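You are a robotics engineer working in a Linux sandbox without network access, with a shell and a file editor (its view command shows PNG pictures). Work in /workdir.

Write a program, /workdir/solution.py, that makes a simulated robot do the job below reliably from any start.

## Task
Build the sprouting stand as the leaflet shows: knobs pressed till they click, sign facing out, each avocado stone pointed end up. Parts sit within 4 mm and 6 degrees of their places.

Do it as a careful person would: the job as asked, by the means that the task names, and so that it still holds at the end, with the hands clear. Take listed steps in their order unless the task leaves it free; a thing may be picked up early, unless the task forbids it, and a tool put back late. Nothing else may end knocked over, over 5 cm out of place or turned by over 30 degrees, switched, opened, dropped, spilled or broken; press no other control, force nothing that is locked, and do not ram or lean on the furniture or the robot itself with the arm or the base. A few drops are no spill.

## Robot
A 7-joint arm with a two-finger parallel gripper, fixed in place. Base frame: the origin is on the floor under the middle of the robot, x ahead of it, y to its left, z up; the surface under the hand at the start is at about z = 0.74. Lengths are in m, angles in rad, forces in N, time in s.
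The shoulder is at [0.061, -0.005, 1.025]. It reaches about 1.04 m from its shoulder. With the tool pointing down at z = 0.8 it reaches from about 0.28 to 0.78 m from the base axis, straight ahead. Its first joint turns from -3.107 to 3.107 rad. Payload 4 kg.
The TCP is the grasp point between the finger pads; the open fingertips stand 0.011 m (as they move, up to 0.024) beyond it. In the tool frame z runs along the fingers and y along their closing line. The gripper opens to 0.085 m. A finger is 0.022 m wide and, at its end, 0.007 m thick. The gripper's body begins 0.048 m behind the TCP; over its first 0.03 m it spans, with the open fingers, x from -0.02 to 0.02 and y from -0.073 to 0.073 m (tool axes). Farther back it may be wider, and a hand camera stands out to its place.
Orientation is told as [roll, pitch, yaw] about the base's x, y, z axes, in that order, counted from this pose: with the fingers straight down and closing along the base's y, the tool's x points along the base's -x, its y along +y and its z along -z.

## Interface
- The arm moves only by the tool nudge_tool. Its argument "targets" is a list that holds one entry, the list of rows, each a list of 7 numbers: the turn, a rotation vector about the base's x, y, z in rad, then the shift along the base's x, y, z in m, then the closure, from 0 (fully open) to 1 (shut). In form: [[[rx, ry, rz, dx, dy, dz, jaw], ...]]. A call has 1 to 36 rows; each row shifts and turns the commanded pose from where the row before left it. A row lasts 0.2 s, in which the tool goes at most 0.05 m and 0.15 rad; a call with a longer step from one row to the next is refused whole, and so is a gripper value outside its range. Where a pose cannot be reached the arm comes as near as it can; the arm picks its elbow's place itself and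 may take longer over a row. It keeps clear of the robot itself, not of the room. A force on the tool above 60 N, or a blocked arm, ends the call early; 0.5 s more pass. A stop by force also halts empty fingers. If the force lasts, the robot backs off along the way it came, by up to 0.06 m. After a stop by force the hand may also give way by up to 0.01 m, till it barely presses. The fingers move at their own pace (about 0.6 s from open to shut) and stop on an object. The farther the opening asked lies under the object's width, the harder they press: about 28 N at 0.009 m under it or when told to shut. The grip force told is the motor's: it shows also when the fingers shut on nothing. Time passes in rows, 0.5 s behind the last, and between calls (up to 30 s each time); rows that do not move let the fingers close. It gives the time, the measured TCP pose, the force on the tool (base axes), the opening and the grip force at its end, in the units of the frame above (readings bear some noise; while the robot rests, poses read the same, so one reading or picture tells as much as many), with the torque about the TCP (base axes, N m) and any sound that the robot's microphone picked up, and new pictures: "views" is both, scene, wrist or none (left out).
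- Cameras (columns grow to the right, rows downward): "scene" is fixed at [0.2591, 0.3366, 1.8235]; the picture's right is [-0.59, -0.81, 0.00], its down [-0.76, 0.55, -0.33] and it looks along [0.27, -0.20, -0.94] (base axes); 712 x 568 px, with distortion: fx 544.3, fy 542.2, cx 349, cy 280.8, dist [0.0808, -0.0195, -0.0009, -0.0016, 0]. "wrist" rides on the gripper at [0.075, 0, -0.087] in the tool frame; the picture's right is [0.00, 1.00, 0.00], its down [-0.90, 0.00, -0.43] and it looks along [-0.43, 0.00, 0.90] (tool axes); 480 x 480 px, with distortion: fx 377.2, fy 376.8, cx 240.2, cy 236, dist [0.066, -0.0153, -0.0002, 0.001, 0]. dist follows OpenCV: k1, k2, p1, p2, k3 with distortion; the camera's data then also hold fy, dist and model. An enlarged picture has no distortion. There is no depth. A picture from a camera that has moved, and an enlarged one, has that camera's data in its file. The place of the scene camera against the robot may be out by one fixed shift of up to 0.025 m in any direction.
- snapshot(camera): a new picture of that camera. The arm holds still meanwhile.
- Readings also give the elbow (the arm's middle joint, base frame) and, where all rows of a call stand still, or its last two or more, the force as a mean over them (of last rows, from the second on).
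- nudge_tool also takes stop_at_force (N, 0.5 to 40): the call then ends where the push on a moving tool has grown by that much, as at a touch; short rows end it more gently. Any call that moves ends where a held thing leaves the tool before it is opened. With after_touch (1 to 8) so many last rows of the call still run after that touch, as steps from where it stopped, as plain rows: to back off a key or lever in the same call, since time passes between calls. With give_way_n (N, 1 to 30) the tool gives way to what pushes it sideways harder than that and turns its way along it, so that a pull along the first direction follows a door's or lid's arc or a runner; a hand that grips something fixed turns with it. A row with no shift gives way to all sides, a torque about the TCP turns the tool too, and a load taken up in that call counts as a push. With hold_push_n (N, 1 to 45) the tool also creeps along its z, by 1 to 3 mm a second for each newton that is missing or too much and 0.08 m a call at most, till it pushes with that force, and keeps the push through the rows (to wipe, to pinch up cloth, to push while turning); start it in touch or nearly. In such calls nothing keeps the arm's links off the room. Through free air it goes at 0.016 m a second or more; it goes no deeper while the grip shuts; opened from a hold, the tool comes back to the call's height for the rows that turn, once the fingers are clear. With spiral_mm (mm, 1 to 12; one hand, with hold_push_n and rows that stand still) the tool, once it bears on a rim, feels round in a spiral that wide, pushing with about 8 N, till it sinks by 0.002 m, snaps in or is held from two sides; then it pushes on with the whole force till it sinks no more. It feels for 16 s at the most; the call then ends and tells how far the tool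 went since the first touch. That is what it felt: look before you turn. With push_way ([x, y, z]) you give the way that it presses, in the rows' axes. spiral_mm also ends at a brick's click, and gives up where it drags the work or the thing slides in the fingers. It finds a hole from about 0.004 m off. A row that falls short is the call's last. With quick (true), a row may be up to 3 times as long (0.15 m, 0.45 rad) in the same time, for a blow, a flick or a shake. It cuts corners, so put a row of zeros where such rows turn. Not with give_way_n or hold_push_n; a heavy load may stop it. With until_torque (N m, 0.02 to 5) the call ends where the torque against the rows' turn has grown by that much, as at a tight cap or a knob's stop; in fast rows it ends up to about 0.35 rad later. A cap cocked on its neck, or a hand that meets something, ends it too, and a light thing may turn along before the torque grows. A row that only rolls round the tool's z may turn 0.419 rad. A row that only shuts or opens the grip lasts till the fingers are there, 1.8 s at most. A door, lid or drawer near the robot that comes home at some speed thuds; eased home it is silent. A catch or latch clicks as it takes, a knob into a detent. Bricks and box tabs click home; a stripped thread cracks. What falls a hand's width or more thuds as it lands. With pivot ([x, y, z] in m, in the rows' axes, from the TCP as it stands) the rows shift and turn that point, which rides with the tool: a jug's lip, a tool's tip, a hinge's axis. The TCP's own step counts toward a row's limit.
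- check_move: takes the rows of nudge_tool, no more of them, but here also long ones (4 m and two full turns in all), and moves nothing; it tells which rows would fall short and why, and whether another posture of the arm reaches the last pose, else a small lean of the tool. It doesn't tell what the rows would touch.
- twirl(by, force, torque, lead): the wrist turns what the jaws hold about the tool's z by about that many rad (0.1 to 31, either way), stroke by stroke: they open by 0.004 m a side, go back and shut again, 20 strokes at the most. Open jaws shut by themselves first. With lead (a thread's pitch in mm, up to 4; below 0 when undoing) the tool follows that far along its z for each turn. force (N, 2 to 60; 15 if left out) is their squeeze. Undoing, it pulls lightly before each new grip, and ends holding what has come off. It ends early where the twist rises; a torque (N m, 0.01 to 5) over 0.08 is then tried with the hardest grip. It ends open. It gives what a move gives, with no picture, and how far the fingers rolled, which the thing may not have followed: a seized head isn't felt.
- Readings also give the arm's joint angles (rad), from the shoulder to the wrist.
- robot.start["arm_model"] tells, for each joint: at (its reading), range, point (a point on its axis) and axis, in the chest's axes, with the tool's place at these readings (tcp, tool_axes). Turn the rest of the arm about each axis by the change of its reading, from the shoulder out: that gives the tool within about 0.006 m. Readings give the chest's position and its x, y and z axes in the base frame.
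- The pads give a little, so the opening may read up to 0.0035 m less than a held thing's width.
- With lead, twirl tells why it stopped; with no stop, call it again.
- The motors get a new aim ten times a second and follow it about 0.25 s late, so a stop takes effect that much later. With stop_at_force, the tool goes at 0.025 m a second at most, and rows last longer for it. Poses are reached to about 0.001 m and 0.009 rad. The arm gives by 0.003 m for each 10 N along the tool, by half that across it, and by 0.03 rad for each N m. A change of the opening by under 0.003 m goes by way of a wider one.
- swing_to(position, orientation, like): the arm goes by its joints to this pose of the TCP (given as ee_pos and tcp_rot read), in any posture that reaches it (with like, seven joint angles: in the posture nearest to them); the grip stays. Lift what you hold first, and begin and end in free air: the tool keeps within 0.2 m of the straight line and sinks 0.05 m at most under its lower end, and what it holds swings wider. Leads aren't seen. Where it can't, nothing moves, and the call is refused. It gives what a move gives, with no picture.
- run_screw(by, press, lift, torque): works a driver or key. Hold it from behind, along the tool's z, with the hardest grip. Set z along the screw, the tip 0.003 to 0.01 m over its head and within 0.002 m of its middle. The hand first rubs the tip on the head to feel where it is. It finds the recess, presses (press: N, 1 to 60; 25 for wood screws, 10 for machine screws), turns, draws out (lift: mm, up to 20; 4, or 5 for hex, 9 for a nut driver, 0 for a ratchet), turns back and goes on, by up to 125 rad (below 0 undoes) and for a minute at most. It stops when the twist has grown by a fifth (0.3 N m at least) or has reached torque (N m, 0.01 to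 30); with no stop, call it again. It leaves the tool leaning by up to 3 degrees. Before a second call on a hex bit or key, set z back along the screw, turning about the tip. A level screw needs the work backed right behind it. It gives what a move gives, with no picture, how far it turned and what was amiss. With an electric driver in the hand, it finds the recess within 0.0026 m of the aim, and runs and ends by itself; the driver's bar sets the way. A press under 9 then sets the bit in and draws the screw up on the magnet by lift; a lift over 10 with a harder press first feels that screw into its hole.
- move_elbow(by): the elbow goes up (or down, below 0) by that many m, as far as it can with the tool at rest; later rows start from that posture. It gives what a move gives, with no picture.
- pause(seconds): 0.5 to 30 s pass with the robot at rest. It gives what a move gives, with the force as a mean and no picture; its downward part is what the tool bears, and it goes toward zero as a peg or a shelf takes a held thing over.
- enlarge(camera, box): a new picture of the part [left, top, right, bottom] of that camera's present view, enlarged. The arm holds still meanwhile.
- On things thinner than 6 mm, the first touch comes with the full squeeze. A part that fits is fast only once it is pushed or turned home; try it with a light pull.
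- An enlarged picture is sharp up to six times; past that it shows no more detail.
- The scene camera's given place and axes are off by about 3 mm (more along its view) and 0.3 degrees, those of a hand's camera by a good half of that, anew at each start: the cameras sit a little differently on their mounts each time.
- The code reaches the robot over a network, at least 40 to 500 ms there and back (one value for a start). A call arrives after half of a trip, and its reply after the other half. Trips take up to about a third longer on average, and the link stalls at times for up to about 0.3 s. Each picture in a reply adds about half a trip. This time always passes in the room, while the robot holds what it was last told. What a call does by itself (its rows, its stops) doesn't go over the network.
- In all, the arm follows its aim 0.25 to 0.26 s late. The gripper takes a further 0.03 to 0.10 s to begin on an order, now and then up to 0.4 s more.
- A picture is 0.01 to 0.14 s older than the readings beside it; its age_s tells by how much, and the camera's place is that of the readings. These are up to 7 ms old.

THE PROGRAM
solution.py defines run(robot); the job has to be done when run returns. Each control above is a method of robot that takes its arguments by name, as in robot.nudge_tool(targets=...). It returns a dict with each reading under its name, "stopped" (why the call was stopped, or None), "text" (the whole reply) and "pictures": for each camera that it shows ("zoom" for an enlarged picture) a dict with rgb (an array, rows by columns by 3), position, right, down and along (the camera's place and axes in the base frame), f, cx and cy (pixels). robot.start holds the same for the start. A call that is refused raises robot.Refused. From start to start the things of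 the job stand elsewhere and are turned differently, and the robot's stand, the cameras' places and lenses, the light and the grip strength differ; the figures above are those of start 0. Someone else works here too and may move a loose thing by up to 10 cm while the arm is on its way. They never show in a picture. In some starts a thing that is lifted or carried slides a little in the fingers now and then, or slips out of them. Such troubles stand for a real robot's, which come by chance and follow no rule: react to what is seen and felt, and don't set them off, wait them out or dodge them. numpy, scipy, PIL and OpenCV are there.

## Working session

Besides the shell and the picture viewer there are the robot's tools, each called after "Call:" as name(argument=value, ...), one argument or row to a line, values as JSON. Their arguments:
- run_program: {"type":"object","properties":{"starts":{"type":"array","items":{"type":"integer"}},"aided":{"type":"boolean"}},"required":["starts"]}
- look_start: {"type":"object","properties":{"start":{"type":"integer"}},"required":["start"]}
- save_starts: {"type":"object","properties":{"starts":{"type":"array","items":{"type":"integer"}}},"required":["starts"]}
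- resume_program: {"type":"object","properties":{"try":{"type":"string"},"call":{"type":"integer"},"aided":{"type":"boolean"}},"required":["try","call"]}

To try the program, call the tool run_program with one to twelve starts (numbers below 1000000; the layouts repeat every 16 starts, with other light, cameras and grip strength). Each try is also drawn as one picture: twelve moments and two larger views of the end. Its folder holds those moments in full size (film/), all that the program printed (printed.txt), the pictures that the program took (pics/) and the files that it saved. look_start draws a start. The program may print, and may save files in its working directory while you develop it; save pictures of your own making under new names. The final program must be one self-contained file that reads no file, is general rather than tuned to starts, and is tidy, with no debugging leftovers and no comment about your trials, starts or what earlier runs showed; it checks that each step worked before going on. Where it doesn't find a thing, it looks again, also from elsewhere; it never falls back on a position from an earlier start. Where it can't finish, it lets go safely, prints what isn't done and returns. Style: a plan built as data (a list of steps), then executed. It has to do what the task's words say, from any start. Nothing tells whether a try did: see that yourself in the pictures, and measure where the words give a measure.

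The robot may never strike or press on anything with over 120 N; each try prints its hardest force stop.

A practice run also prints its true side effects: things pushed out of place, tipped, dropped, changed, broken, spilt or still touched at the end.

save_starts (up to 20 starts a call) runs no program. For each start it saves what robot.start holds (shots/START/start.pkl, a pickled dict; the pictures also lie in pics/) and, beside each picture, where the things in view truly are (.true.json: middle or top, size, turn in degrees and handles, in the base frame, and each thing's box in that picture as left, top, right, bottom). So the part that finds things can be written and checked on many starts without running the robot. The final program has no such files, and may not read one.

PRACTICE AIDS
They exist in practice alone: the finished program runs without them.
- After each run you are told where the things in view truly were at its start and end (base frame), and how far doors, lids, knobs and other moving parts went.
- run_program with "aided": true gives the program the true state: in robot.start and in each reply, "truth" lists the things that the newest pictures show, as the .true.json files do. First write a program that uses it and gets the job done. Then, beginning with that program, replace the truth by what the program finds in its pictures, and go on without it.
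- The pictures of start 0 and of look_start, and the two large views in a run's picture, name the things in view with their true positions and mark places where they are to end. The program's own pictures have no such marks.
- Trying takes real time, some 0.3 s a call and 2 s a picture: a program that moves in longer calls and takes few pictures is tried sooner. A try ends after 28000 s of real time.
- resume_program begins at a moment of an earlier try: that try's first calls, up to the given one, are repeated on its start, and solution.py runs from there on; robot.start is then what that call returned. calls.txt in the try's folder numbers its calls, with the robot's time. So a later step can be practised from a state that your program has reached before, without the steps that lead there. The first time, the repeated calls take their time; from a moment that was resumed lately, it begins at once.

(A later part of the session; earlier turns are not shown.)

```bash
cd /workdir && cat src/g_world.py src/h_grasp.py src/i_pilot.py
```

```text
# ---------------------------------------------------------------- the room

CELL = 5 * MM


def surface(blocks, spacing):
    """Points on the faces of these boxes."""
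    points = []
    for block in blocks:
        axes = [np.linspace(-1, 1, 2 + int(2 * half / spacing)) for half in block.half]
        grid = np.stack(np.meshgrid(*axes), axis=-1).reshape(-1, 3)
        points.append(block.middle + block.half * grid[np.abs(grid).max(axis=1) == 1])
    return np.vstack(points)


@lru_cache(None)
def hand_points(opening):
    fingers = finger_blocks(opening)
    return np.vstack([surface(fingers[:4], 6 * MM), surface(fingers[4:], 13 * MM), surface(HAND_BLOCKS, 20 * MM)])


def disc(radius):
    size = 2 * int(round(radius / CELL)) + 1
    return cv2.getStructuringElement(cv2.MORPH_ELLIPSE, (size, size))


def filled(canvas, corners, value):
    """The canvas with the convex hull of these (column, row) corners painted on it."""
    return cv2.fillConvexPoly(canvas, cv2.convexHull(np.int32(np.round(np.clip(corners, -1e4, 1e4)))), float(value))


class World:
    """The parts that are known, and a height map of all else that stands on the table."""

    def __init__(self):
        self.table, self.area, self.parts = 0.74, WORK_AREA, []
        self.grid = np.stack(np.meshgrid(*(np.arange(*ends, CELL) for ends in WORK_AREA.T), indexing="ij"), axis=-1)
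        self.clutter = np.zeros(self.grid.shape[:2], np.float32)
        self.bare = self.gaps = None

    def of(self, kind):
        return [part for part in self.parts if part.kind == kind]

    def but(self, *parts):
        return [part for part in self.parts if part not in parts]

    @property
    def base(self):
        return self.of("base")[0]

    @property
    def seated(self):
        return [part for part in self.parts if part.step]

    def cells(self, points):
        indices = np.clip((points[..., :2] - WORK_AREA[0]) / CELL + 0.5, 0, np.array(self.clutter.shape) - 1)
        return indices[..., 0].astype(int), indices[..., 1].astype(int)

    def around(self, point=UP, reach=np.inf):
        """The cells of the table within this reach of the point."""
        return ((np.abs(self.grid - point[:2]) < reach) & (self.grid > self.area[0]) & (self.grid < self.area[1])).all(axis=-1)

    def changed(self, views, earlier):
        """The cells over which the pictures show news: no known part, and not what earlier ones from these poses show."""
        masks = [view.changed_since(old, self.table) & ~self.explained(view, SHAPES) for view, old in zip(views, earlier)]
        shares = [mask_share(masks, self.at_height(level + 0.008)[:, :, None], views) * (self.footing(0.02) > level)
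                  for level in LANDINGS]
        return (cv2.dilate(np.max(shares, axis=0), disc(0.015)) > 0.6) & self.around()

    def footing(self, reach):
        """For each cell, the greatest height at which a part that reaches so far could find something to lie on."""
        return cv2.dilate(self.heights(self.parts), disc(reach)) + FIXTURE_HEIGHT + 2 * MM

    def at_height(self, height):
        return np.dstack([self.grid, np.full(self.clutter.shape, self.table + height)])

    def heights(self, parts):
        heights = np.zeros_like(self.clutter)
        for part in sorted(parts, key=lambda part: part.top):
            filled(heights, (part.hull[:, 1::-1] - WORK_AREA[0, ::-1]) / CELL, part.top - self.table)
        return heights

    def explained(self, view, kinds):
        """The pixels that show a known part of these kinds."""
        mask = np.zeros(view.free.shape, bool)
        for part in self.parts:
            if part.kind in kinds and view.shows(apply(part.place, part.shape.inside)).any():
                mask |= view.coloured(part.kind) & (filled(np.zeros(mask.shape), view.project(part.hull), 1) > 0)
        return mask

    def map_clutter(self, views):
        """Carves away all room that the pictures look through; the rest is parts or clutter."""
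        low, high = ([ndimage.minimum_filter(view.coloured("table") | self.explained(view, kinds), 5) for view in views]
                     for kinds in ((), ("base", "deck", "rack")))
        standing = self.grid[..., 0] > self.area[0, 0] + 0.015
        heights = np.zeros_like(self.clutter)
        for height in np.arange(CELL, 0.3, CELL):
            points, masks = self.at_height(height - CELL / 2)[standing], low if height < 0.03 else high
            standing[standing] = ~np.any([m[v.cells(v.project(points))] for m, v in zip(masks, views)], axis=0)
            heights[standing] = height
        self.bare = (heights == 0) & (self.grid[..., 0] > self.area[0, 0] + 0.015)
        tan = cv2.dilate(np.uint8(colour_share("rack", self.at_height(0.012)[:, :, None], views) > 0.45), disc(0.01))
        tan = ndimage.binary_closing(tan, disc(0.02)) & (cv2.dilate(heights, disc(0.02)) < 0.2)
        heights[tan] = np.minimum(heights[tan], FIXTURE_HEIGHT)
        explained = cv2.dilate(self.heights(self.parts), disc(0.01)) > 0
        heights[explained] = 0
        labels, count = ndimage.label(heights > 0)
        apart = ndimage.distance_transform_edt(~explained) * CELL
        slivers = np.r_[False, ndimage.maximum(apart, labels, np.arange(1, count + 1)) < 0.012][labels]
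        self.clutter = heights * ~slivers
        room = np.arange(CELL / 2, 0.36, CELL) > self.clutter[..., None]
        self.gaps = (ndimage.distance_transform_edt(room) - ndimage.distance_transform_edt(~room) + ~room - 0.5) * CELL

    def skyline(self, margin, *ignored):
        """The height that keeps this margin over all that stands on the table."""
        return self.table + margin + cv2.dilate(np.maximum(self.clutter, self.heights(self.but(*ignored))), disc(margin))

    def headroom(self, tool, points, skyline):
        """How far these points, which ride with the tool, stay over the skyline."""
        points = apply(tool, points)
        return (points[:, 2] - skyline[self.cells(points)]).min()

    def floor(self, part, *ignored):
        """The lowest height that fingertips may reach round the part."""
        angles = np.arange(16) * np.pi / 8
        ring = (min(part.shape.size[:2].max(), 0.06) / 2 + 0.005) * np.c_[np.cos(angles), np.sin(angles), 0 * angles]
        levels = np.arange(self.table, part.top, MM / 2)
        points = (part.middle + ring)[:, None] * [1, 1, 0] + levels[:, None] * UP
        taken = np.any([other.distance(points) < 0 for other in self.but(part, *ignored)], axis=0)
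        return max(self.table + 0.8 * MM, np.median((taken * levels).max(axis=1)) + 2 * MM)

    def crowding(self, points, way_out, ignored):
        """The cost of having these points of the hand there and of getting them there; infinite if they hit."""
        voxels = (points - [*WORK_AREA[0], self.table + CELL / 2]) / CELL
        gap = ndimage.map_coordinates(self.gaps, voxels.T, order=1, mode="nearest").min()
        cost = 1.5 * max(0.0, 1 - gap / 0.018) ** 2
        for part in self.but(ignored):
            near = points[(np.linalg.norm(points[:, :2] - part.middle[:2], axis=1) < part.shape.radius + 0.012)
                          & (points[:, 2] < part.top + 0.012)]
            if len(near):
                aside = part.distance(near + np.array([0, 0.008, 0.02, 0.04])[:, None, None] * way_out).min()
                cost += np.inf if aside < 0 else max(0.0, 1 - aside / 0.008) ** 2
        return cost

    def free_spots(self, near, ignored):
        """A few places on the table with room to set a part down."""
        room = ndimage.distance_transform_edt(self.bare & (self.heights(self.but(ignored)) == 0)) * CELL
        merit = (np.minimum(room, 0.09) - 0.06 * np.linalg.norm(self.grid - near[:2], axis=-1)
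                 - 0.5 * np.maximum(np.abs(np.linalg.norm(self.grid, axis=-1) - 0.56) - 0.07, 0)
                 - (room < min(ignored.shape.radius + 0.01, 0.07)))
        spots = []
        for _ in range(3):
            spots.append(np.r_[self.grid[np.unravel_index(merit.argmax(), merit.shape)], self.table])
            merit[np.linalg.norm(self.grid - spots[-1][:2], axis=-1) < 0.1] -= 0.5
        return spots


# ---------------------------------------------------------------- choosing grasps

@dataclass(frozen=True)
class Grip:
    """Pads this far apart, between two heights at this x of the part (all in mm), closing along its y as turned
    about its z and tipped about its x (degrees). With roll, the hand is tipped against the faces that it pinches.
    The fingers stay over the part's shoulder."""
    width: float
    heights: tuple
    turn: float = 0.0
    tip: float = 0.0
    roll: float = 0.0
    x: float = 0.0
    shoulder: float = -np.inf
    cost: float = 0.0

    @property
    def centre(self):
        return np.array([self.x, 0, np.mean(self.heights)]) * MM

    def axes(self, lean):
        return turn([(self.tip + self.roll) * DEG, 0, 0]) @ tool_axes(self.turn * DEG, lean)

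    def contacts(self):
        """For each pad, the line that it should cover, from the grip's centre."""
        lines = [[(0, side * self.width / 2, z - np.mean(self.heights)) for z in np.linspace(*self.heights, 7)]
                 for side in (-1, 1)]
        return np.array(lines) @ (turn([self.tip * DEG, 0, 0]) @ about_z(self.turn * DEG)).T * MM

    def opening(self, spare):
        return min((self.width + spare) * MM, FULL_OPENING)


GRIPS = {
    "board": [Grip(55.8, (50, 68)), Grip(9.8, (50, 68), 90, cost=0.5)],
    "sign": [Grip(80, (40, 56), turn) for turn in (90, 270)] + [Grip(4, (40, 56), turn, cost=0.7) for turn in (0, 180)],
    "deck": [Grip(58, (2, 6), roll=roll, x=x, cost=(roll / 18) ** 2 + (x / 60) ** 2)
             for roll in (0, -8, 8, -16, 16) for x in (0, -36, 36, -72, 72)],
    "knob": [Grip(22, (8, 15))],
    "beaker": [Grip(44, (72, 88))],
    "collar": [Grip(54, (10, 20))],
    "stone": [Grip(38, (17, 22))],
}
RESCUE_GRIPS = {  # good enough to take a fallen part to a free place
    "board": [Grip(55.8, (z, z + 16), cost=0.5) for z in (4, 27)] + [Grip(7.8, (79, 87), shoulder=72, cost=1)],
    "sign": [Grip(80, (z, z + 16), turn, cost=0.5) for z in (2, 21) for turn in (90, 270)]
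    + [Grip(58, (27.5, 30.5), tip=tip, x=x) for tip in (-90, 90) for x in (0, -26, 26)],
    "beaker": [Grip(44, (z, z + 16), cost=0.5) for z in (8, 38)],
}
SPARE_BEFORE, SPARE_AFTER, SQUEEZE = 16, 8, -12
LEANS = np.array([0, *(side * angle for angle in (5, 10, 15, 20, *range(26, 180, 6)) for side in (-1, 1))]) * DEG
HAND_CORNERS = np.vstack([block.corners() for block in HAND_BLOCKS])
WORST_COST = 12.0


@dataclass
class Move:
    """A part, to be held with the tool at hold (in the part's frame) and taken from start to goal."""
    cost: float = WORST_COST
    part: Part = None
    grip: Grip = None
    hold: np.ndarray = None
    start: np.ndarray = None
    goal: np.ndarray = None


def alike(kind, place):
    """All places that look the same as this one."""
    count = 24 if SHAPES[kind].round else 1 if kind == "sign" else 2
    return [place @ pose(rotation=about_z(2 * np.pi * n / count)) for n in range(count)]


def way_out(tool):
    """Up, as nearly as the pads allow."""
    return unit(UP - tool[2, 1] * tool[:3, 1])


@lru_cache(None)
def best_hold(kind, grip, lean, *floors):
    """The hold that covers the grip best with the fingertips over the floors, and its cost.

    A floor is its normal in the tool's axes and how far the grip's centre is above it.
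    """
    axes = grip.axes(lean)
    tips = np.mgrid[-16:17:2, 0:1, -10:24:0.5].reshape(3, -1).T * MM
    corners = tips[:, None] + np.array(list(product((-11, 11), (-grip.width / 2 - 7, grip.width / 2 + 7), [0]))) * MM
    inward = tips[:, None, None] - grip.contacts() @ axes
    depth = np.minimum(inward[..., 2], PAD_HALF_WIDTH - np.abs(inward[..., 0]))
    cover = np.sqrt(np.clip(depth / (6 * MM), 0, 1)).mean(axis=2).min(axis=1)
    costs = 2 * (1 - cover) + 10 * np.abs(tips[:, 0]) + 3 * np.abs(tips[:, 2])
    costs[depth.max(axis=2).min(axis=1) < 0.5 * MM] = np.inf
    for floor in (*floors, (*axes[2], grip.centre[2] - grip.shoulder * MM)):
        costs[(corners @ floor[:3]).min(axis=1) + floor[3] < 0] = np.inf
    hold = pose(grip.centre + axes @ (tips[costs.argmin()] - UP * fingertip(grip.opening(-1))), axes)
    palm = apply(hold, surface(HAND_BLOCKS, 10 * MM))
    return (costs.min() + grip.cost if SHAPES[kind].distance(palm).min() > 4 * MM else np.inf), hold


class Planner:
    """Finds how to take a part to its seat: in one move, or by way of a rest on the table."""

    def __init__(self, arm, world):
        self.arm, self.world = arm, world
        self.failed_grasps = []

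    def awkwardness(self, tool):
        lean, roll = np.arccos(np.clip(-tool[2, 2], -1, 1)), np.arcsin(min(abs(tool[2, 1]), 1))
        if lean > 70 * DEG or roll > 40 * DEG:
            return np.inf
        over_table = apply(tool, HAND_CORNERS)[:, 2].min() - self.world.table
        return (np.inf if over_table < 0.005 else 1.2 * lean ** 2 + 0.4 * lean + 6 * roll ** 2
                + max(0.0, 1 - over_table / 0.025) ** 2 + self.arm.strain(tool) + self.arm.strain(raised(tool, 0.08)))

    def crowding(self, tool, opening, part):
        """The cost of what is near the hand at this pose, or seems to be because a grasp like it has failed."""
        marks = np.array([[0, -0.03, 0], [0, 0.03, 0], [0, 0, -0.04]])
        apart = [min(np.abs(apply(old, marks * [1, side, 1]) - apply(tool, marks)).max() for side in (-1, 1))
                 for old in self.failed_grasps]
        return (self.world.crowding(apply(tool, hand_points(opening)), way_out(tool), part)
                + 2 * np.exp(-(np.array(apart) / 0.015) ** 2).sum())

    def stations(self, kind, place, floor, grip, lean):
        """The places like this one at which the arm can take the grip, as (cost, place, floor for best_hold)."""
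        axes = grip.axes(lean)
        rough, found = pose(grip.centre - axes[:, 2] * 0.008, axes), []
        for turned in alike(kind, place):
            tool = turned @ rough
            cost = self.awkwardness(tool)
            if cost < WORST_COST:
                height = apply(turned, grip.centre)[2] - floor
                found.append((cost, turned, (*np.round(tool[2, :3], 3).tolist(), round(height, 4))))
        return found

    def carry(self, part, start, goal, grips, bound):
        """The cheapest single move of the part from start to goal, if there is one below the bound."""
        kind, options, crowdings, best = part.kind, [], {}, Move(bound)
        floors = [self.world.floor(Part(kind, place), part) for place in (start, goal)]
        for grip, lean in product(grips, LEANS):
            picks = self.stations(kind, start, floors[0], grip, lean)
            puts = self.stations(kind, goal, floors[1], grip, lean) if picks else ()
            options += [(pick[0] + put[0], grip, lean, pick, put) for pick, put in product(picks, puts)]
        for cost, grip, lean, pick, put in sorted(options, key=lambda option: option[0]):
            if cost >= best.cost:
                break
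            if any(cost + best_hold(kind, grip, lean, floor)[0] >= best.cost for floor in (put[2], pick[2])):
                continue
            extra, hold = best_hold(kind, grip, lean, pick[2], put[2])
            move = Move(cost + extra, part, grip, hold, pick[1], put[1])
            for place, spare in ((move.start, SPARE_BEFORE), (move.goal, SPARE_AFTER)):
                key = id(place), move.hold.tobytes()
                if key not in crowdings and move.cost < best.cost:
                    crowdings[key] = self.crowding(place @ move.hold, move.grip.opening(spare), part)
                move.cost += crowdings.get(key, 0)
            best = min(best, move, key=lambda option: option.cost)
        return best

    def rests(self, part):
        """Places in which the part would stay put on the table."""
        shape = part.shape
        flat = {"sign": [turn([side * np.pi / 2, 0, 0]) for side in (-1, 1)], "deck": [np.eye(3)]}.get(
            part.kind, [np.eye(3), LYING.get(part.kind, [None])[-1]])
        for spot, rotation in product(self.world.free_spots(part.middle, part), flat):
            count = 1 if shape.round and rotation[2, 2] == 1 else 4 if rotation[2, 2] == 1 else 6
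            for yaw in np.arange(count) * (np.pi if rotation[2, 2] == 1 else 2 * np.pi) / count:
                place = pose(spot - about_z(yaw) @ rotation @ shape.middle, about_z(yaw) @ rotation)
                yield raised(place, self.world.table - apply(place, shape.hull)[:, 2].min())

    def to_seat(self, parts, seat):
        """The first move toward having one of the parts in the seat, and whether it ends there; no part if none."""
        best, grips = Move(), GRIPS[parts[0].kind]
        for part in parts:
            best = min(best, self.carry(part, part.place, seat, grips, best.cost), key=lambda move: move.cost)
        direct, total = best, best.cost
        for part in parts if direct.cost > 3 else ():
            for rest in sorted(self.rests(part), key=lambda place: -round(place[2, 2], 1)):
                first = self.carry(part, part.place, rest, grips + RESCUE_GRIPS.get(part.kind, []), total - 1)
                if first.part:
                    righted = angle_between(part.axis, UP) - angle_between(rest[:3, 2], UP) > 45 * DEG
                    second = self.carry(part, rest, seat, grips, total - 1 - first.cost)
                    cost = first.cost + 1 + (second.cost if second.part else 5 if righted else np.inf)
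                    if cost < total:
                        best, total = first, cost
        return best, best is direct


# ---------------------------------------------------------------- getting about

class Pilot:
    """Takes the hand and its load, a part whose place is in the tool's frame, over all that is on the table."""

    def __init__(self, arm, world):
        self.arm, self.world = arm, world
        self.load = None

    def body(self):
        points = [hand_points(round(self.arm.opening, 3))[::3], HAND_CORNERS]
        if self.load:
            points += [self.load.hull, apply(self.load.place, self.load.shape.skin)]
        return np.vstack(points)

    def skyline(self):
        return self.world.skyline(0.02 if self.load else 0.035)

    def travel(self, goal):
        """Goes to the goal. A load is carried low."""
        arm, body, skyline = self.arm, self.body(), self.skyline()
        path = [arm.aim, *arm.route(arm.aim, goal)]
        levels = np.array([tool[2, 3] for tool in path])
        needs = levels - [self.world.headroom(tool, body, skyline) for tool in path]
        least = np.r_[levels[0], np.full(len(path) - 2, levels.min()), levels[-1]] if self.load else levels
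        least = np.maximum(least, ndimage.maximum_filter1d(needs, 3))
        least = np.minimum(np.maximum.accumulate(least), np.maximum.accumulate(least[::-1])[::-1])
        order = np.arange(len(path))
        heights = (least - 0.035 * np.abs(order[:, None] - order)).max(axis=1)
        path = [arm.within_reach(raised(tool, rise)) for tool, rise in zip(path, heights - levels)]
        step = 0.035 if self.load else 0.048
        if heights[0] > levels[0] + 0.005:
            arm.glide(path[0], step=step)
        if path[-1][2, 3] > goal[2, 3] + 0.005:
            arm.glide(*path[1:], step=step)
            arm.glide(goal, step=0.025)
        else:
            arm.glide(*path[1:-1], goal, step=step)
```

```bash
cd /workdir && cat src/j_eyes.py
```

```text
# ---------------------------------------------------------------- looking

KIT = {"base": 1, "deck": 1, "rack": 1, "sign": 1, "board": 2, "collar": 3, "stone": 3, "knob": 2, "beaker": 3}
SURE = {"base": 0.38, "deck": 0.38, "rack": 0.4, "sign": 0.3, "board": 0.37, "collar": 0.3, "stone": 0.33,
        "knob": 0.38, "beaker": 0.27}
ROUNDS = [  # rings of (the TCP's distance from the shoulder's axis, twist of the hand, bearings)
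    [(0.347, 0, (-30, -5, 20, 45, 70)), (0.657, 0, (66, 50, 34, 18, 2, -14))],
    [(0.61, 50, (-22, -4, 14, 32, 50)), (0.47, -50, (78, 56, 34, 12, -10))],
]
SURVEY_LEVEL = 1.076
RACK_SLOTS = [("sign", -50.1, -90), ("board", 1.7, 0), ("board", 51.7, 0)]


def turned_over(place):
    """The four ways in which the sign can fill this place."""
    middle = SHAPES["sign"].middle
    flips = [np.diag(signs) for signs in ((1.0, 1, 1), (-1.0, -1, 1), (1.0, -1, -1), (-1.0, 1, -1))]
    return [place @ pose(middle - flip @ middle, flip) for flip in flips]


def lettering(sign, views, others):
    """How much chalk the pictures show where this sign has its word: 1 plenty, -1 none, 0 not in sight."""
    band = apply(sign.place, np.mgrid[-30:31:1.0, -2.1:-2, 40:48:1.0].reshape(3, -1).T * MM)
    board = apply(sign.place, np.mgrid[-36:37:4.0, -2.1:-2, 20:56:4.0].reshape(3, -1).T * MM)
    total = weight = 0.0
    for view in views:
        facing = unit(sign.middle - view.eye[:3, 3]) @ sign.place[:3, 1]
        seen = [points[unhidden(points, view, others)] for points in (band, board)]
        if facing > 0.25 and min(len(seen[0]) / len(band), len(seen[1]) / len(board)) > 0.3:
            chalk, ground = (view.logs[..., 2][view.cells(view.project(points))] for points in seen)
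            total += facing * np.clip((chalk.mean() - np.percentile(ground, 20) - 0.25) / 0.15, -1, 1)
            weight += facing
    return total / (weight + 0.1)


class Eyes:
    """Keeps the world up to date with what the wrist camera shows."""

    def __init__(self, robot, arm, world, pilot):
        self.robot, self.arm, self.world, self.pilot = robot, arm, world, pilot
        self.camera = Camera()
        self.first_views, self.first_places, self.open_ground = [], None, None
        self.mirages = []
        self.at_a_loss = True

    def snap(self):
        return View(self.camera, self.robot.snapshot(camera="wrist")["pictures"]["wrist"], self.arm.tool, self.arm.opening)

    def look_over_table(self, rings):
        arm, views = self.arm, []
        poses = [pose([arm.shoulder[0], 0, SURVEY_LEVEL] + about_z(bearing * DEG) @ [radius, 0, 0],
                      tool_axes((180 + bearing + twist) * DEG, 34 * DEG))
                 for radius, twist, bearings in rings for bearing in bearings]
        arm.jaw = 0.0
        if self.world.gaps is not None:
            self.pilot.travel(poses[0])
        arm.swing(poses[0])
        for tool in poses:
            arm.glide(*arm.route(arm.aim, tool))
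            views.append(self.snap())
        return views

    def look_around(self, part, count, slants=(30, 45), distance=0.27):
        """Pictures of the part from well-spread directions."""
        def likeness(a, b):
            return 2.5 * (a[2] @ b[2]) ** 2 + a[2] @ b[2] + 3 * np.exp(-(angle_between(a[1][:3, 2], b[1][:3, 2]) / 0.5) ** 2)

        options, body, skyline = [], self.pilot.body(), self.pilot.skyline()
        for yaw, slant, side in product(range(0, 360, 15), slants, (-1, 1)):
            axes = tool_axes(yaw * DEG, (17 + side * slant) * DEG)
            sight = axes @ self.camera.mount[:3, :3] @ unit([0, -0.15, 1])
            for away in distance + np.array([0, 0.07, 0.14]):
                tool = pose(part.middle - away * sight - axes @ self.camera.mount[:3, 3], axes)
                if np.isfinite(self.arm.strain(tool)) and self.world.headroom(tool, body, skyline) > 0:
                    seen = in_sight(apply(part.place, part.shape.inside), tool @ self.camera.mount, self.world.but(part))
                    facing = sight @ part.place[:3, 1] if part.kind == "sign" else 0
                    cost = self.arm.strain(tool) + 8 * away - 3 * seen.mean() - 2 * facing
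                    options.append((cost, tool, unit(sight[:2])))
                    break
        views, taken = [], []
        for _ in range(count if options else 0):
            taken.append(min(options, key=lambda option: option[0] + sum(likeness(option, old) for old in taken)
                             + 0.02 * len(self.arm.sweep(self.arm.aim, option[1]))))
            self.pilot.travel(taken[-1][1])
            views.append(self.snap())
        return views

    def get_bearings(self):
        """Finds the base, calibrates the camera on it, and finds the other parts as they are laid out."""
        world, views = self.world, []
        for rings in ROUNDS:
            views += self.look_over_table(rings)
            self.first_views = self.first_views or list(views)
            self.camera.balance(views)
            world.area = table_area(views, world.table)
            world.parts = [base for share, base in search("base", views, world, [], 0, world.around())[:1]
                           if share > 0.6 * SURE["base"]]
            world.map_clutter(views)
            if world.parts:
                views += self.look_around(world.base, 5, (10, 30), 0.2)
                world.parts = [calibrate(self.camera, world.base, views)]
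                world.table = world.base.place[2, 3]
                self.find_all(views, world.around(), True, [])
                self.first_places = world.heights(world.parts) > 0
                self.open_ground = cv2.erode(world.clutter, disc(0.01)) < 0.03
                return
        raise Trouble("did not find the base")

    def survey(self, hints):
        """Checks the known parts, and finds the others where the table has changed or else anywhere."""
        world, views = self.world, self.look_over_table(ROUNDS[0])
        self.review(views)
        likely = world.changed(views, self.first_views) & self.open_ground | self.first_places
        self.find_all(views, world.around() if self.at_a_loss else likely, False, hints)

    def find_all(self, views, where, as_laid_out, hints):
        """Finds the missing parts, if need be from more sides, and maps the clutter. Hints are parts that may be there."""
        self.mirages = []
        for rings in (None, *ROUNDS[1:]):
            views = views + (self.look_over_table(rings) if rings else [])
            self.world.map_clutter(views)
            for kind in KIT:
                self.find(kind, views, where, as_laid_out, hints)
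            self.at_a_loss = any(self.missing(kind) for kind in KIT if kind != "rack")
            if not self.at_a_loss:
                break
        self.world.map_clutter(views)

    def review(self, views):
        """Forgets the parts that are no longer where they were."""
        world = self.world
        self.relocate(world.base, views)
        for part in world.but(world.base):
            others = world.but(part)
            if part.step:
                there = part.kind not in ("collar", "stone") or colour_match(part, views, others) > 0.25
            else:
                part.place = fit(part, views, ON_TABLE, others).place
                there = support(part, views, others, unseen=1) > 0.75 * SURE[part.kind]
            if not there:
                world.parts.remove(part)

    def in_rack(self):
        """The parts that the rack's slots may hold."""
        return [Part(kind, rack.place @ pose(np.array([x, 0, 5]) * MM, about_z(yaw * DEG)))
                for rack in self.world.of("rack") for kind, x, yaw in RACK_SLOTS]

    def missing(self, kind):
        return KIT[kind] - len(self.world.of(kind))

    def find(self, kind, views, where, as_laid_out, hints):
        """Adds the missing parts of this kind; doubtful ones only after a closer look."""
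        world, found = self.world, []
        for hint in (*hints, *self.in_rack()) if self.missing(kind) else ():
            if hint.kind == kind:
                hint = fit(hint, views, ON_TABLE if as_laid_out else LOOSE, world.parts)
                found.append((support(hint, views, world.parts) + 0.03, hint))
        for tier in range(1 if kind == "rack" else 3):
            if not self.missing(kind):
                return
            found += search(kind, views, world, world.parts, tier, where)
            plain, looks = as_laid_out and tier == 0, KIT[kind] + 2
            for share, part in sorted(found, key=lambda result: -result[0]):
                if not (self.missing(kind) and looks) or share < (0.5 if plain or tier == 2 else 1.1) * SURE[kind]:
                    break
                if any(overlap(part, other) for other in world.parts + [m for s, m in self.mirages if share < s + 0.08]):
                    continue
                if kind == "rack" or plain and kind not in ("sign", "deck") and share > SURE[kind]:
                    world.parts.append(part)
                elif not self.examine(part, plain):
                    self.mirages.append((share, part))
                    looks -= 1

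    def examine(self, guess, plain):
        """Looks closely at a guess and adds the part that is there; returns whether there is one."""
        world, kind = self.world, guess.kind
        views = self.look_around(guess, 2 if plain else 3)
        fitted = fit(guess, views, ON_TABLE if plain and kind != "deck" else LOOSE, world.parts)
        found = [(max(belief(fitted, views, world.parts), support(fitted, views, world.parts) - 0.04), fitted)]
        for tier in range(0 if plain and found[0][0] > SURE[kind] else 3):
            found += [(share - 0.02 * tier, part) for share, part in
                      search(kind, views, world, world.parts, tier, world.around(guess.middle, 0.035))]
        share, part = max(found, key=lambda result: result[0])
        if share > SURE[kind]:
            world.parts.append(part)
            if kind == "sign":
                self.read_sign(part, views)
        return share > SURE[kind]

    def read_sign(self, sign, views):
        """Turns the sign's frame to where the pictures show its lettering; returns how clearly they do."""
        others = self.world.but(sign)
        readings = [(lettering(Part("sign", place), views, others), place) for place in turned_over(sign.place)]
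        reading, sign.place = max(readings, key=lambda option: option[0] + 0.1 * option[1][2, 2])
        return reading

    def relocate(self, part, views, others=()):
        """Fits a loose part, or the base with all that is seated on it; returns whether the pictures bear it out."""
        world, kind = self.world, part.kind
        riders = world.seated if kind == "base" else []
        others = [*world.but(part, *riders), *others]
        motions = freedom((5, 5, 2), (2, 2, 4)) if kind == "deck" else UPRIGHT if kind == "stone" else ON_TABLE

        def weigh(guess, reaches=(8, 5, 3, 2, 1.5)):
            fitted = fit(guess, views, motions, others, reaches, carried(riders, part, guess))
            return support(fitted, views, others, riders=carried(riders, part, fitted)), fitted

        share, best = weigh(part)
        if share < SURE[kind]:
            shifts = np.array([(0, 0, 0), (2, 0, 0), (-2, 0, 0), (0, 2, 0), (0, -2, 0)]) * MM
            rivals = [weigh(Part(kind, shifted(part.place, shift)), (4, 3, 2, 1.5)) for shift in shifts]
            share, best = max((share, best), *rivals, key=lambda result: result[0])
        if share < SURE[kind] and (kind != "base" or len(views) > 1):
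            for _, guess in search(kind, views, world, others, 0, world.around(part.middle, 0.13))[:2]:
                ways = [guess.place @ pose(rotation=about_z(yaw)) for yaw in (0, np.pi)]
                rival = weigh(Part(kind, max(ways, key=lambda place: place[:3, 0] @ part.place[:3, 0])))
                if rival[0] > max(share + 0.1, 0.9 * SURE[kind]):
                    share, best = rival
        if share > 0.7 * SURE[kind]:
            for rider, moved in zip(riders, carried(riders, part, best)):
                rider.place = moved.place
            part.place = best.place
        return share > 0.7 * SURE[kind]

    def confirm(self, part):
        """Measures the part from where the hand is, or else from higher up; returns the picture."""
        for rise in (0, 0.08, 0.1):
            if rise:
                self.arm.go(self.arm.within_reach(raised(self.arm.aim, rise)), rest=2)
            view = self.snap()
            if self.relocate(part, [view], self.measure_load(view)):
                return view
        raise Trouble(f"the {part.kind} is not where it was")

    def measure_load(self, view):
        """Finds how the load lies between the pads; returns it, if there is one, as a part in the room."""
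        load = self.pilot.load
        if load is None:
            return []
        before, closing, up = Part(load.kind, view.tool @ load.place), view.tool[:3, 1], way_out(view.tool)
        axes = np.c_[np.cross(closing, up), closing, up]
        roll, twist = {"board": (0, 1.0), "sign": (0, 0.7), "deck": (1.5, 0.2)}.get(load.kind, (0, 0))
        firm = freedom((0.5, 0.3, 0.7), (roll, 0.2, twist), axes)
        fits = [fit(before, [view], firm, (), (4, 3, 2))]
        for way, slides in ((axes[:, 0], (0,)), (-up, (-4, 0, 4, 8)), (view.tool[:3, 2], (4, 8))):
            fits += [fit(Part(load.kind, shifted(before.place, way * slide * MM)), [view],
                         np.c_[firm, np.r_[way * 3 * MM, 0, 0, 0]], (), (8, 5, 3, 2)) for slide in slides]
        for pitch in (-4, 0, 4) if load.kind == "deck" else ():
            fits.append(fit(Part(load.kind, view.tool @ pose(rotation=about_y(pitch * DEG)) @ load.place), [view],
                            freedom((1, 0.3, 3), (roll, 2, twist), axes), (), (10, 6, 4, 2.5)))
        held = max(fits, key=lambda part: support(part, [view]) + 0.08 * (part is fits[0]))
        load.place = inverse(view.tool) @ held.place
        return [held]
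```

```bash
cd /workdir && cat src/k_build.py
```

```text
# ---------------------------------------------------------------- the job

@dataclass(frozen=True)
class Step:
    """A part of this kind goes to the seat (mm in the base's frame), entry mm deep into or onto another."""
    name: str
    kind: str
    seat: tuple
    entry: float
    onto: str


ENDS, HOLES = {"left": -120, "right": 120}, {"middle": 0, "left": -72, "right": 72}
PLAN = [
    *(Step(f"{side} end board", "board", (x, 8, 12), 18, "base") for side, x in ENDS.items()),
    Step("sign", "sign", (0, -41.4, 12), 18, "base"),
    Step("deck", "deck", (0, 8, 82), 20, "board"),
    *(Step(f"{side} knob", "knob", (x, 8, 90), 12, "board") for side, x in ENDS.items()),
    *(Step(f"{side} beaker", "beaker", (x, 8, 30), 60, "deck") for side, x in HOLES.items()),
    *(Step(f"{side} collar", "collar", (x, 8, 114), 8, "beaker") for side, x in HOLES.items()),
    *(Step(f"{side} stone", "stone", (x, 8, 118), 14, "collar") for side, x in HOLES.items()),
]
MOST_OFF, MOST_TILT = 4 * MM, 6 * DEG
SELF_CENTRING = ("knob", "collar", "stone")
PUSHES = {"board": (6, 12), "sign": (6, 12), "deck": (6,), "knob": (6, 12, 20), "beaker": (6,), "collar": (6,), "stone": (3,)}
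MOST_ATTEMPTS = 9
FEELERS = [(0, 0), (0, 0), (1.5, 0), (-1.5, 0), (0, 1.5), (0, -1.5)]


class Builder:
    def __init__(self, robot):
        self.robot = robot
        self.arm, self.world = Arm(robot), World()
        self.pilot, self.planner = Pilot(self.arm, self.world), Planner(self.arm, self.world)
        self.eyes = Eyes(robot, self.arm, self.world, self.pilot)
        self.attempts = dict.fromkeys([*PLAN, None], 0)
        self.move = None

    def seat(self, step):
        return self.world.base.place @ pose(np.array(step.seat) * MM)

    def sits(self, part, step):
        """Whether the part is in this step's seat: well within the tolerances or, after several attempts, within them."""
        share = 0.78 if self.attempts[step] < 4 else 1
        seat = Part(step.kind, self.seat(step))
        twist = min(length(turn_of(place[:3, :3].T @ part.place[:3, :3])) for place in alike(step.kind, seat.place))
        return (length(part.middle - seat.middle) < (1.25 if step.kind in SELF_CENTRING else share) * MOST_OFF
                and (angle_between(part.axis, UP) if part.shape.round else twist) < share * MOST_TILT)

    def open_steps(self):
        return [step for step in PLAN if not any(part.step is step for part in self.world.parts)]

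    def execute(self):
        """Works on the first open step till none is left and a last look agrees."""
        self.eyes.get_bearings()
        in_doubt = False
        while True:
            step = next(iter(self.open_steps()), None)
            self.attempts[step] += 2 if self.eyes.at_a_loss else 1
            if self.attempts[step] > MOST_ATTEMPTS:
                raise Trouble("too many attempts")
            try:
                if in_doubt:
                    self.take_stock()
                    step, in_doubt = next(iter(self.open_steps()), None), False
                if step:
                    self.work_on(step)
                elif self.look_over_stand():
                    return
            except (Trouble, self.robot.Refused) as trouble:
                print(f"{step.name if step else 'last look'}: {trouble}")
                in_doubt = True

    def take_stock(self):
        """Frees the hand and finds all parts anew; a lost one may be in a seat, or part of the way in."""
        self.free_hand()
        self.eyes.survey([Part(step.kind, raised(self.seat(step), share * step.entry * MM))
                          for step in PLAN for share in (0, 0.5, 1)])

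    def work_on(self, step):
        seat = Part(step.kind, self.seat(step))
        loose = [part for part in self.world.of(step.kind) if not part.step]
        loose = [part for part in loose if overlap(part, seat)] or loose
        if self.eyes.missing(step.kind):
            raise Trouble(f"a {step.kind} is nowhere to be seen")
        part, clicks = loose[0], self.arm.clicks
        if not self.sits(part, step):
            self.move, direct = self.planner.to_seat(loose, seat.place)
            part = self.move.part
            if part is None:
                self.world.parts = self.world.but(*loose)
                raise Trouble("found no way to take hold of it")
            if not self.pick_up(self.move):
                return
            clicks = self.arm.clicks
            if not direct:
                return self.set_down(self.move.goal)
            self.insert(step, inverse(self.world.base.place) @ self.move.goal)
        if step.kind == "knob" and self.arm.clicks == clicks:
            self.press(part)
        self.inspect(part, step)

    def hover(self, tool, part):
        """The pose over this grasp of the part from which the camera has it in view and the fingers are clear of it."""
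        tips = apply(tool, [0, 0, fingertip(self.arm.opening)])[2] - PAD_HALF_WIDTH * abs(tool[2, 0])
        return self.arm.within_reach(shifted(tool, way_out(tool) * max(part.top + 0.025 - tips, 0.05)))

    def pick_up(self, move):
        """Grasps the part and lifts it; False if it turns out to have moved, so that the move needs planning anew."""
        arm, part = self.arm, move.part
        planned, spin = Part(part.kind, part.place), inverse(part.place) @ move.start
        arm.jaw = 1 - move.grip.opening(SPARE_BEFORE) / FULL_OPENING
        self.pilot.travel(self.hover(move.start @ move.hold, part))
        over = arm.aim
        self.eyes.confirm(part)
        if np.abs(part.hull - planned.hull).max() > 8 * MM or arm.aim is not over:
            return False
        move.start = part.place @ spin
        grasp = move.start @ move.hold
        over = self.hover(grasp, part)
        near = shifted(over, -0.018 * way_out(grasp))
        arm.go(near, step=0.02, rest=1)
        arm.trim(near, 0.7 * MM)
        self.world.parts.remove(part)
        if not self.close_on(grasp, move.grip):
            self.planner.failed_grasps.append(grasp)
            arm.set_opening(move.grip.opening(SPARE_BEFORE))
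            arm.go(over, step=0.02)
            raise Trouble(f"the fingers did not get hold of the {part.kind}")
        arm.holding = max(arm.opening - 7 * MM, arm.opening / 2)
        self.pilot.load = Part(part.kind, shifted(inverse(move.hold), apply(inverse(arm.tool), grasp[:3, 3]) * [1, 0, 1]))
        arm.go(raised(grasp, 0.025), step=0.012)
        return True

    def close_on(self, grasp, grip):
        """Feels its way down to the grasp and squeezes; returns whether the fingers hold something of the grip's width."""
        arm = self.arm
        if not arm.move(grasp, step=0.005, stop_at_force=5):
            arm.trim(grasp, 0.8 * MM)
        elif length(arm.tool[:3, 3] - grasp[:3, 3]) > 3 * MM:
            return False
        else:
            arm.go(shifted(arm.tool, 0.7 * MM * way_out(grasp)))
        arm.set_opening(grip.opening(SQUEEZE))
        return max(grip.width - 5, 1.5) < arm.opening / MM < grip.width + 3

    def aim_at(self, step, goal, view):
        """The goal, shifted to suit how the parts that are to hold this one sit in their own play."""
        shifts, held = [], Part(step.kind, view.tool @ self.pilot.load.place)
        for part in self.world.of(step.onto):
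            if part.step and length((part.middle - goal[:3, 3])[:2]) < max(part.shape.size[0], held.shape.size[0]) / 2:
                part.place = fit(part, [view], freedom((1, 1, 0), (0, 0, 0.3)), [*self.world.but(part), held],
                                 (3, 2, 1.5)).place
                shifts.append((part.place - self.seat(part.step))[:3, 3] * [1, 1, 0])
        return shifted(goal, np.mean(shifts, axis=0)) if shifts else goal

    def insert(self, step, goal_on_base):
        """Takes the load to its seat, lowers it till it bears there, and lets go."""
        arm, load, entry = self.arm, self.pilot.load, step.entry * MM
        self.pilot.travel(raised(self.world.base.place @ goal_on_base @ inverse(load.place), entry + 0.02))
        for feeler in FEELERS:
            view = self.eyes.confirm(self.world.base)
            put = self.aim_at(step, self.world.base.place @ goal_on_base, view) @ inverse(load.place)
            put = shifted(put, about_z(heading(put)) @ [*feeler, 0] * MM)
            over, ready, clicks = raised(put, entry + 0.02), raised(put, entry + 0.004), arm.clicks
            if length((over - arm.aim)[:3, 3]) > 0.02:
                self.pilot.travel(over)
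                continue
            arm.go(ready, step=0.005, rest=1, stop_at_force=6)
            arm.trim(ready)
            for push in PUSHES[step.kind]:
                arm.move(raised(put, -0.006), step=0.0005 * min(push, 6), stop_at_force=push)
                short = arm.tool[2, 3] - put[2, 3]
                if arm.clicks > clicks if step.kind == "knob" else short < 2.5 * MM:
                    break
                if short > entry - 1.5 * MM and push > 6:
                    break
            if short < (3 * MM if step.kind == "deck" else 0.55 * entry):
                return self.let_go(raised(arm.tool @ load.place, -short))
            arm.go(over, step=0.015, rest=2)
        raise Trouble("it does not go in")

    def set_down(self, goal):
        """Puts the load on the table, or back where it came from."""
        arm, load = self.arm, self.pilot.load
        self.pilot.travel(raised(goal @ inverse(load.place), 0.035))
        self.eyes.measure_load(self.eyes.snap())
        put = goal @ inverse(load.place)
        arm.go(raised(put, 0.025), step=0.012, rest=1)
        arm.trim(raised(put, 0.025))
        arm.move(raised(put, -0.006), step=0.0025, stop_at_force=3)
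        self.let_go(raised(arm.tool @ load.place, put[2, 3] - arm.tool[2, 3]))

    def let_go(self, place):
        arm, move = self.arm, self.move
        move.part.place = place
        self.world.parts.append(move.part)
        arm.holding = self.pilot.load = None
        arm.set_opening(move.grip.opening(SPARE_AFTER))
        arm.go(self.hover(arm.tool, move.part), step=0.02, rest=2)

    def press(self, knob):
        """Presses on the knob with the shut fingers till it clicks or goes no further."""
        arm, clicks = self.arm, self.arm.clicks
        tips = apply(knob.place, [0, 0, knob.shape.size[2]])
        tools = [pose(tips - fingertip(0) * axes[:, 2], axes) for axes in
                 (tool_axes(yaw * DEG, lean * DEG) for yaw in range(0, 360, 15) for lean in (-20, -10, 0, 10, 20))]
        tool = min(tools, key=lambda tool: self.planner.awkwardness(tool) + self.planner.crowding(tool, 0, knob))
        self.pilot.travel(raised(tool, 0.03))
        arm.set_opening(0)
        for push in (12, 25):
            arm.move(raised(tool, -0.015), step=0.003, stop_at_force=push)
            if arm.clicks > clicks:
                break
        arm.go(raised(tool, 0.05), step=0.02)
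        arm.set_opening(0.05, rest=2)

    def inspect(self, part, step, views=None):
        """Measures a part that should be seated, and counts its step as done if it is."""
        others, closely = self.world.but(part), part.kind in ("stone", "sign")
        views = views or (self.eyes.look_around(part, 2, (45, 55), 0.24) if closely else [self.eyes.snap()])
        motions = freedom((2, 2, 2), (8, 8, 0.1)) if part.kind == "stone" else freedom((2, 2, 1), (0.5, 0.5, 1))
        part.place = fit(part, views, motions, others).place
        if support(part, views, others) < 0.5 * SURE[part.kind]:
            self.world.parts.remove(part)
            raise Trouble(f"the {part.kind} is not in its seat")
        if part.kind == "sign":
            self.eyes.read_sign(part, views)
        part.step = step if self.sits(part, step) else None

    def look_over_stand(self):
        """A last look at what lies on top; returns whether all is in its place."""
        views = self.eyes.look_around(self.world.of("deck")[0], 3, (45, 55), 0.3)
        self.eyes.review(views)
        for stone in self.world.of("stone"):
            self.inspect(stone, stone.step, views)
        return not self.open_steps()

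    def free_hand(self):
        """Puts back what the hand still holds, and rises clear of everything."""
        arm = self.arm
        if arm.holding:
            self.set_down(self.move.start)
        self.pilot.load = None
        arm.aim = arm.tool.copy()
        arm.move(arm.within_reach(raised(arm.tool, np.clip(self.world.table + 0.25 - arm.tool[2, 3], 0.005, 0.15))), step=0.025)
        arm.set_opening(FULL_OPENING)


def run(robot):
    builder = Builder(robot)
    try:
        builder.execute()
    except (Trouble, robot.Refused) as trouble:
        print(f"Giving up: {trouble}")
    try:
        builder.free_hand()
    except (Trouble, robot.Refused) as trouble:
        print(f"Could not clear the hand: {trouble}")
    undone = [step.name for step in builder.open_steps()]
    print("Not done: " + ", ".join(undone) if undone else "The stand is built.")
```

```bash
cd /workdir/dev && export OMP_NUM_THREADS=1 OPENBLAS_NUM_THREADS=1; cat rep.py | head -60; python rep.py '018*' | cut -c1-220 | head -150
```

```text
# condensed report: python rep.py '014*' [-v]
from lib import *
import re
def report(d,verbose):
    r=Run(d.split('/')[-1]); L=r.log; lines=[]
    seq=[]; 
    for n,t in r.out:
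        t=t.rstrip()
        if t.startswith('work_on'): seq.append([t[8:],n,''])
        elif not seq: 
            if t.startswith('examine') and not t.startswith('examine sign'): lines.append(f'[{n}] {t[:70]}')
        elif t.startswith('pick_up'): m=re.search(r'Move\(([\d.]+).* w([\d.]+) lean(\S+)\)',t); seq[-1][2]+=f' {m[1]}/{m[3]}'
        elif t.startswith('  aim_at'): seq[-1][2]+='.'
        elif t.startswith('set_down'): seq[-1][2]+=' DOWN'
        elif t.startswith('press'): seq[-1][2]+=' PRESS'
        elif t.startswith('  load'):
            m=re.search(r'shift \[(.*?)\] turn \[(.*?)\] support (\S+)',t); sh=np.array(m[1].split(),float); tu=np.array(m[2].split(),float)
            if length(sh)>1.5 or length(tu)>1 or float(m[3])<.2: seq[-1][2]+=f' SLID{sh}{tu[1]}s{m[3]}'
        elif t.startswith('  inspect stone'): seq[-1][2]+=' t'+re.findall(r' t([\d.]+)\)',t)[-1]
        elif t.startswith('examine'): seq[-1][2]+=' EX'
        elif not t.startswith((' ','insert','free_hand','find_all','survey','review','look_over','The stand')): seq[-1][2]+=f' <<[{n}] {t.split(": ")[-1][:40] if not t.startswith("Trace") else t[-400:]}>>'
    print('==',d[-14:].split('/')[-1],'t%.0f'%max(e.get('clock',0) for e in L),'cpu%.0f'%max(e.get('cpu',0) for e in L),*lines)
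    names=[s[0] for s in seq]
    print('  '+' | '.join(f"{s[0].split()[0][0] if ' ' in s[0] else ''}{s[0].split()[-1][:3]}[{s[1]}]{s[2]}" for s in seq if verbose or names.count(s[0])>1 or re.search(r'[A-Z<]|\.\.',s[2])))
    last={}
    for e in L:
        for t in e.get('truth') or []: 
            k=t['name'].split()[-1]; c=np.array(t['centre'])
            if k=='base': B=tpose(t)
            else: last[(k,round(c[0]*1e3),round(c[1]*1e3),len(last))]=t
    if last:
        o=''
        for st in PLAN:
            seat=Part(st.kind,B@pose(np.array(st.seat)*MM)); c=[t for (k,*_),t in last.items() if k==st.kind and length(seat.middle-t['centre'])<.015]
            if c:
                e=length(seat.middle-c[-1]['centre'])*1e3
                if e>2.5 or c[-1]['tilt']>1 : o+=f" {st.name}:{e:.1f}mm/{c[-1]['tilt']}deg"
            else: o+=f' {st.name[:12]}:MISSING'
        print('  truth:',o[:200])
if __name__=='__main__':
    for d in sorted(glob.glob('/workdir/runs/'+sys.argv[1])):
        if os.path.exists(d+'/log.pkl'): report(d,'-v' in sys.argv)
== 018_start49 t1407 cpu355 [39] examine deck(735.5,127.7,758.9 y90.6 t0.2) True
  dec[114] 0.6/0 <<[124] the part left the fingers>> EX | dec[157] 0.0/0. | lkno[175] 0.6/0 | lkno[178] 0.6/0. | rkno[199] 0.6/-5 <<[210] DEVDROP 4 3>> <<[211] the part left the fingers>> EX | rkno[246] <<[246] found no 
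  truth:  right knob:MISSING middle beake:MISSING left beaker:MISSING right beaker:MISSING middle colla:MISSING left collar:MISSING right collar:MISSING middle stone:MISSING left stone:MISSING right stone:MISS
== 018_start50 t1068 cpu500 [44] examine deck(677.1,286.8,758.2 y84.9 t0.1) True
  lkno[139] 0.4/0 <<[150] DEVDROP 24 25>> <<[151] the part left the fingers>> EX | lkno[185] 0.5/0. | mbea[230] 0.1/0 <<[239] DEVDROP 7 3>> <<[240] the part left the fingers>> EX EX | mbea[283] 0.2/-5. | rbea[325] 0.5/-1
  truth:  sign:1.7mm/4deg right beaker:MISSING middle colla:MISSING left collar:MISSING right collar:MISSING middle stone:MISSING left stone:MISSING right stone:MISSING
== 018_start51 t3824 cpu2544 [38] examine deck(701.4,108.8,759.4 y83.7 t0.5) True
  rboa[74] 0.7/-20 SLID[1.4 0.1 7. ]-0.1s0.61. | dec[126] 1.8/-5r-8x-36 SLID[-0.2  0.2 -0.3]2.4s0.63. | lkno[147] 0.7/-5 <<[158] DEVDROP 21 3>> <<[159] the part left the fingers>> EX | lkno[194] 1.0/-15. | rkno[214] 0.7/
                      ~~~~~~~~~~~~~~~~~~~~~^^^^^^^^^^^^^^^^^^^^^^^^^^^
  File "solution.py", line 1880, in f
    if _time.process_time() > globals().get('BUDGET', 1500): raise RuntimeError('dev budget used up')
                                                             ^^^^^^^^^^^^^^^^^^^^^^^^^^^^^^^^^^^^^^^^
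RuntimeError: dev budget used up>>
  truth:  right collar:MISSING middle stone:MISSING left stone:MISSING right stone:MISSING
== 018_start52 t1238 cpu264 [38] examine deck(684.4,175.4,757.6 y90.1 t0.6) True
  rboa[73] 0.6/15 SLID[-0.3  0.2  1.1]-0.2s0.48. | rkno[169] 1.0/-15 <<[178] DEVDROP 6 3>> <<[179] the part left the fingers>> EX | rkno[218] 0.5/-92 DOWN | rkno[237] 3.2/-68 SLID[ 0.9  0.2 -2.1]0.0s0.20 SLID[-0.   0.1 -
  truth:  right knob:MISSING middle beake:MISSING left beaker:MISSING right beaker:MISSING middle colla:MISSING left collar:MISSING right collar:MISSING middle stone:MISSING left stone:MISSING right stone:MISS
```

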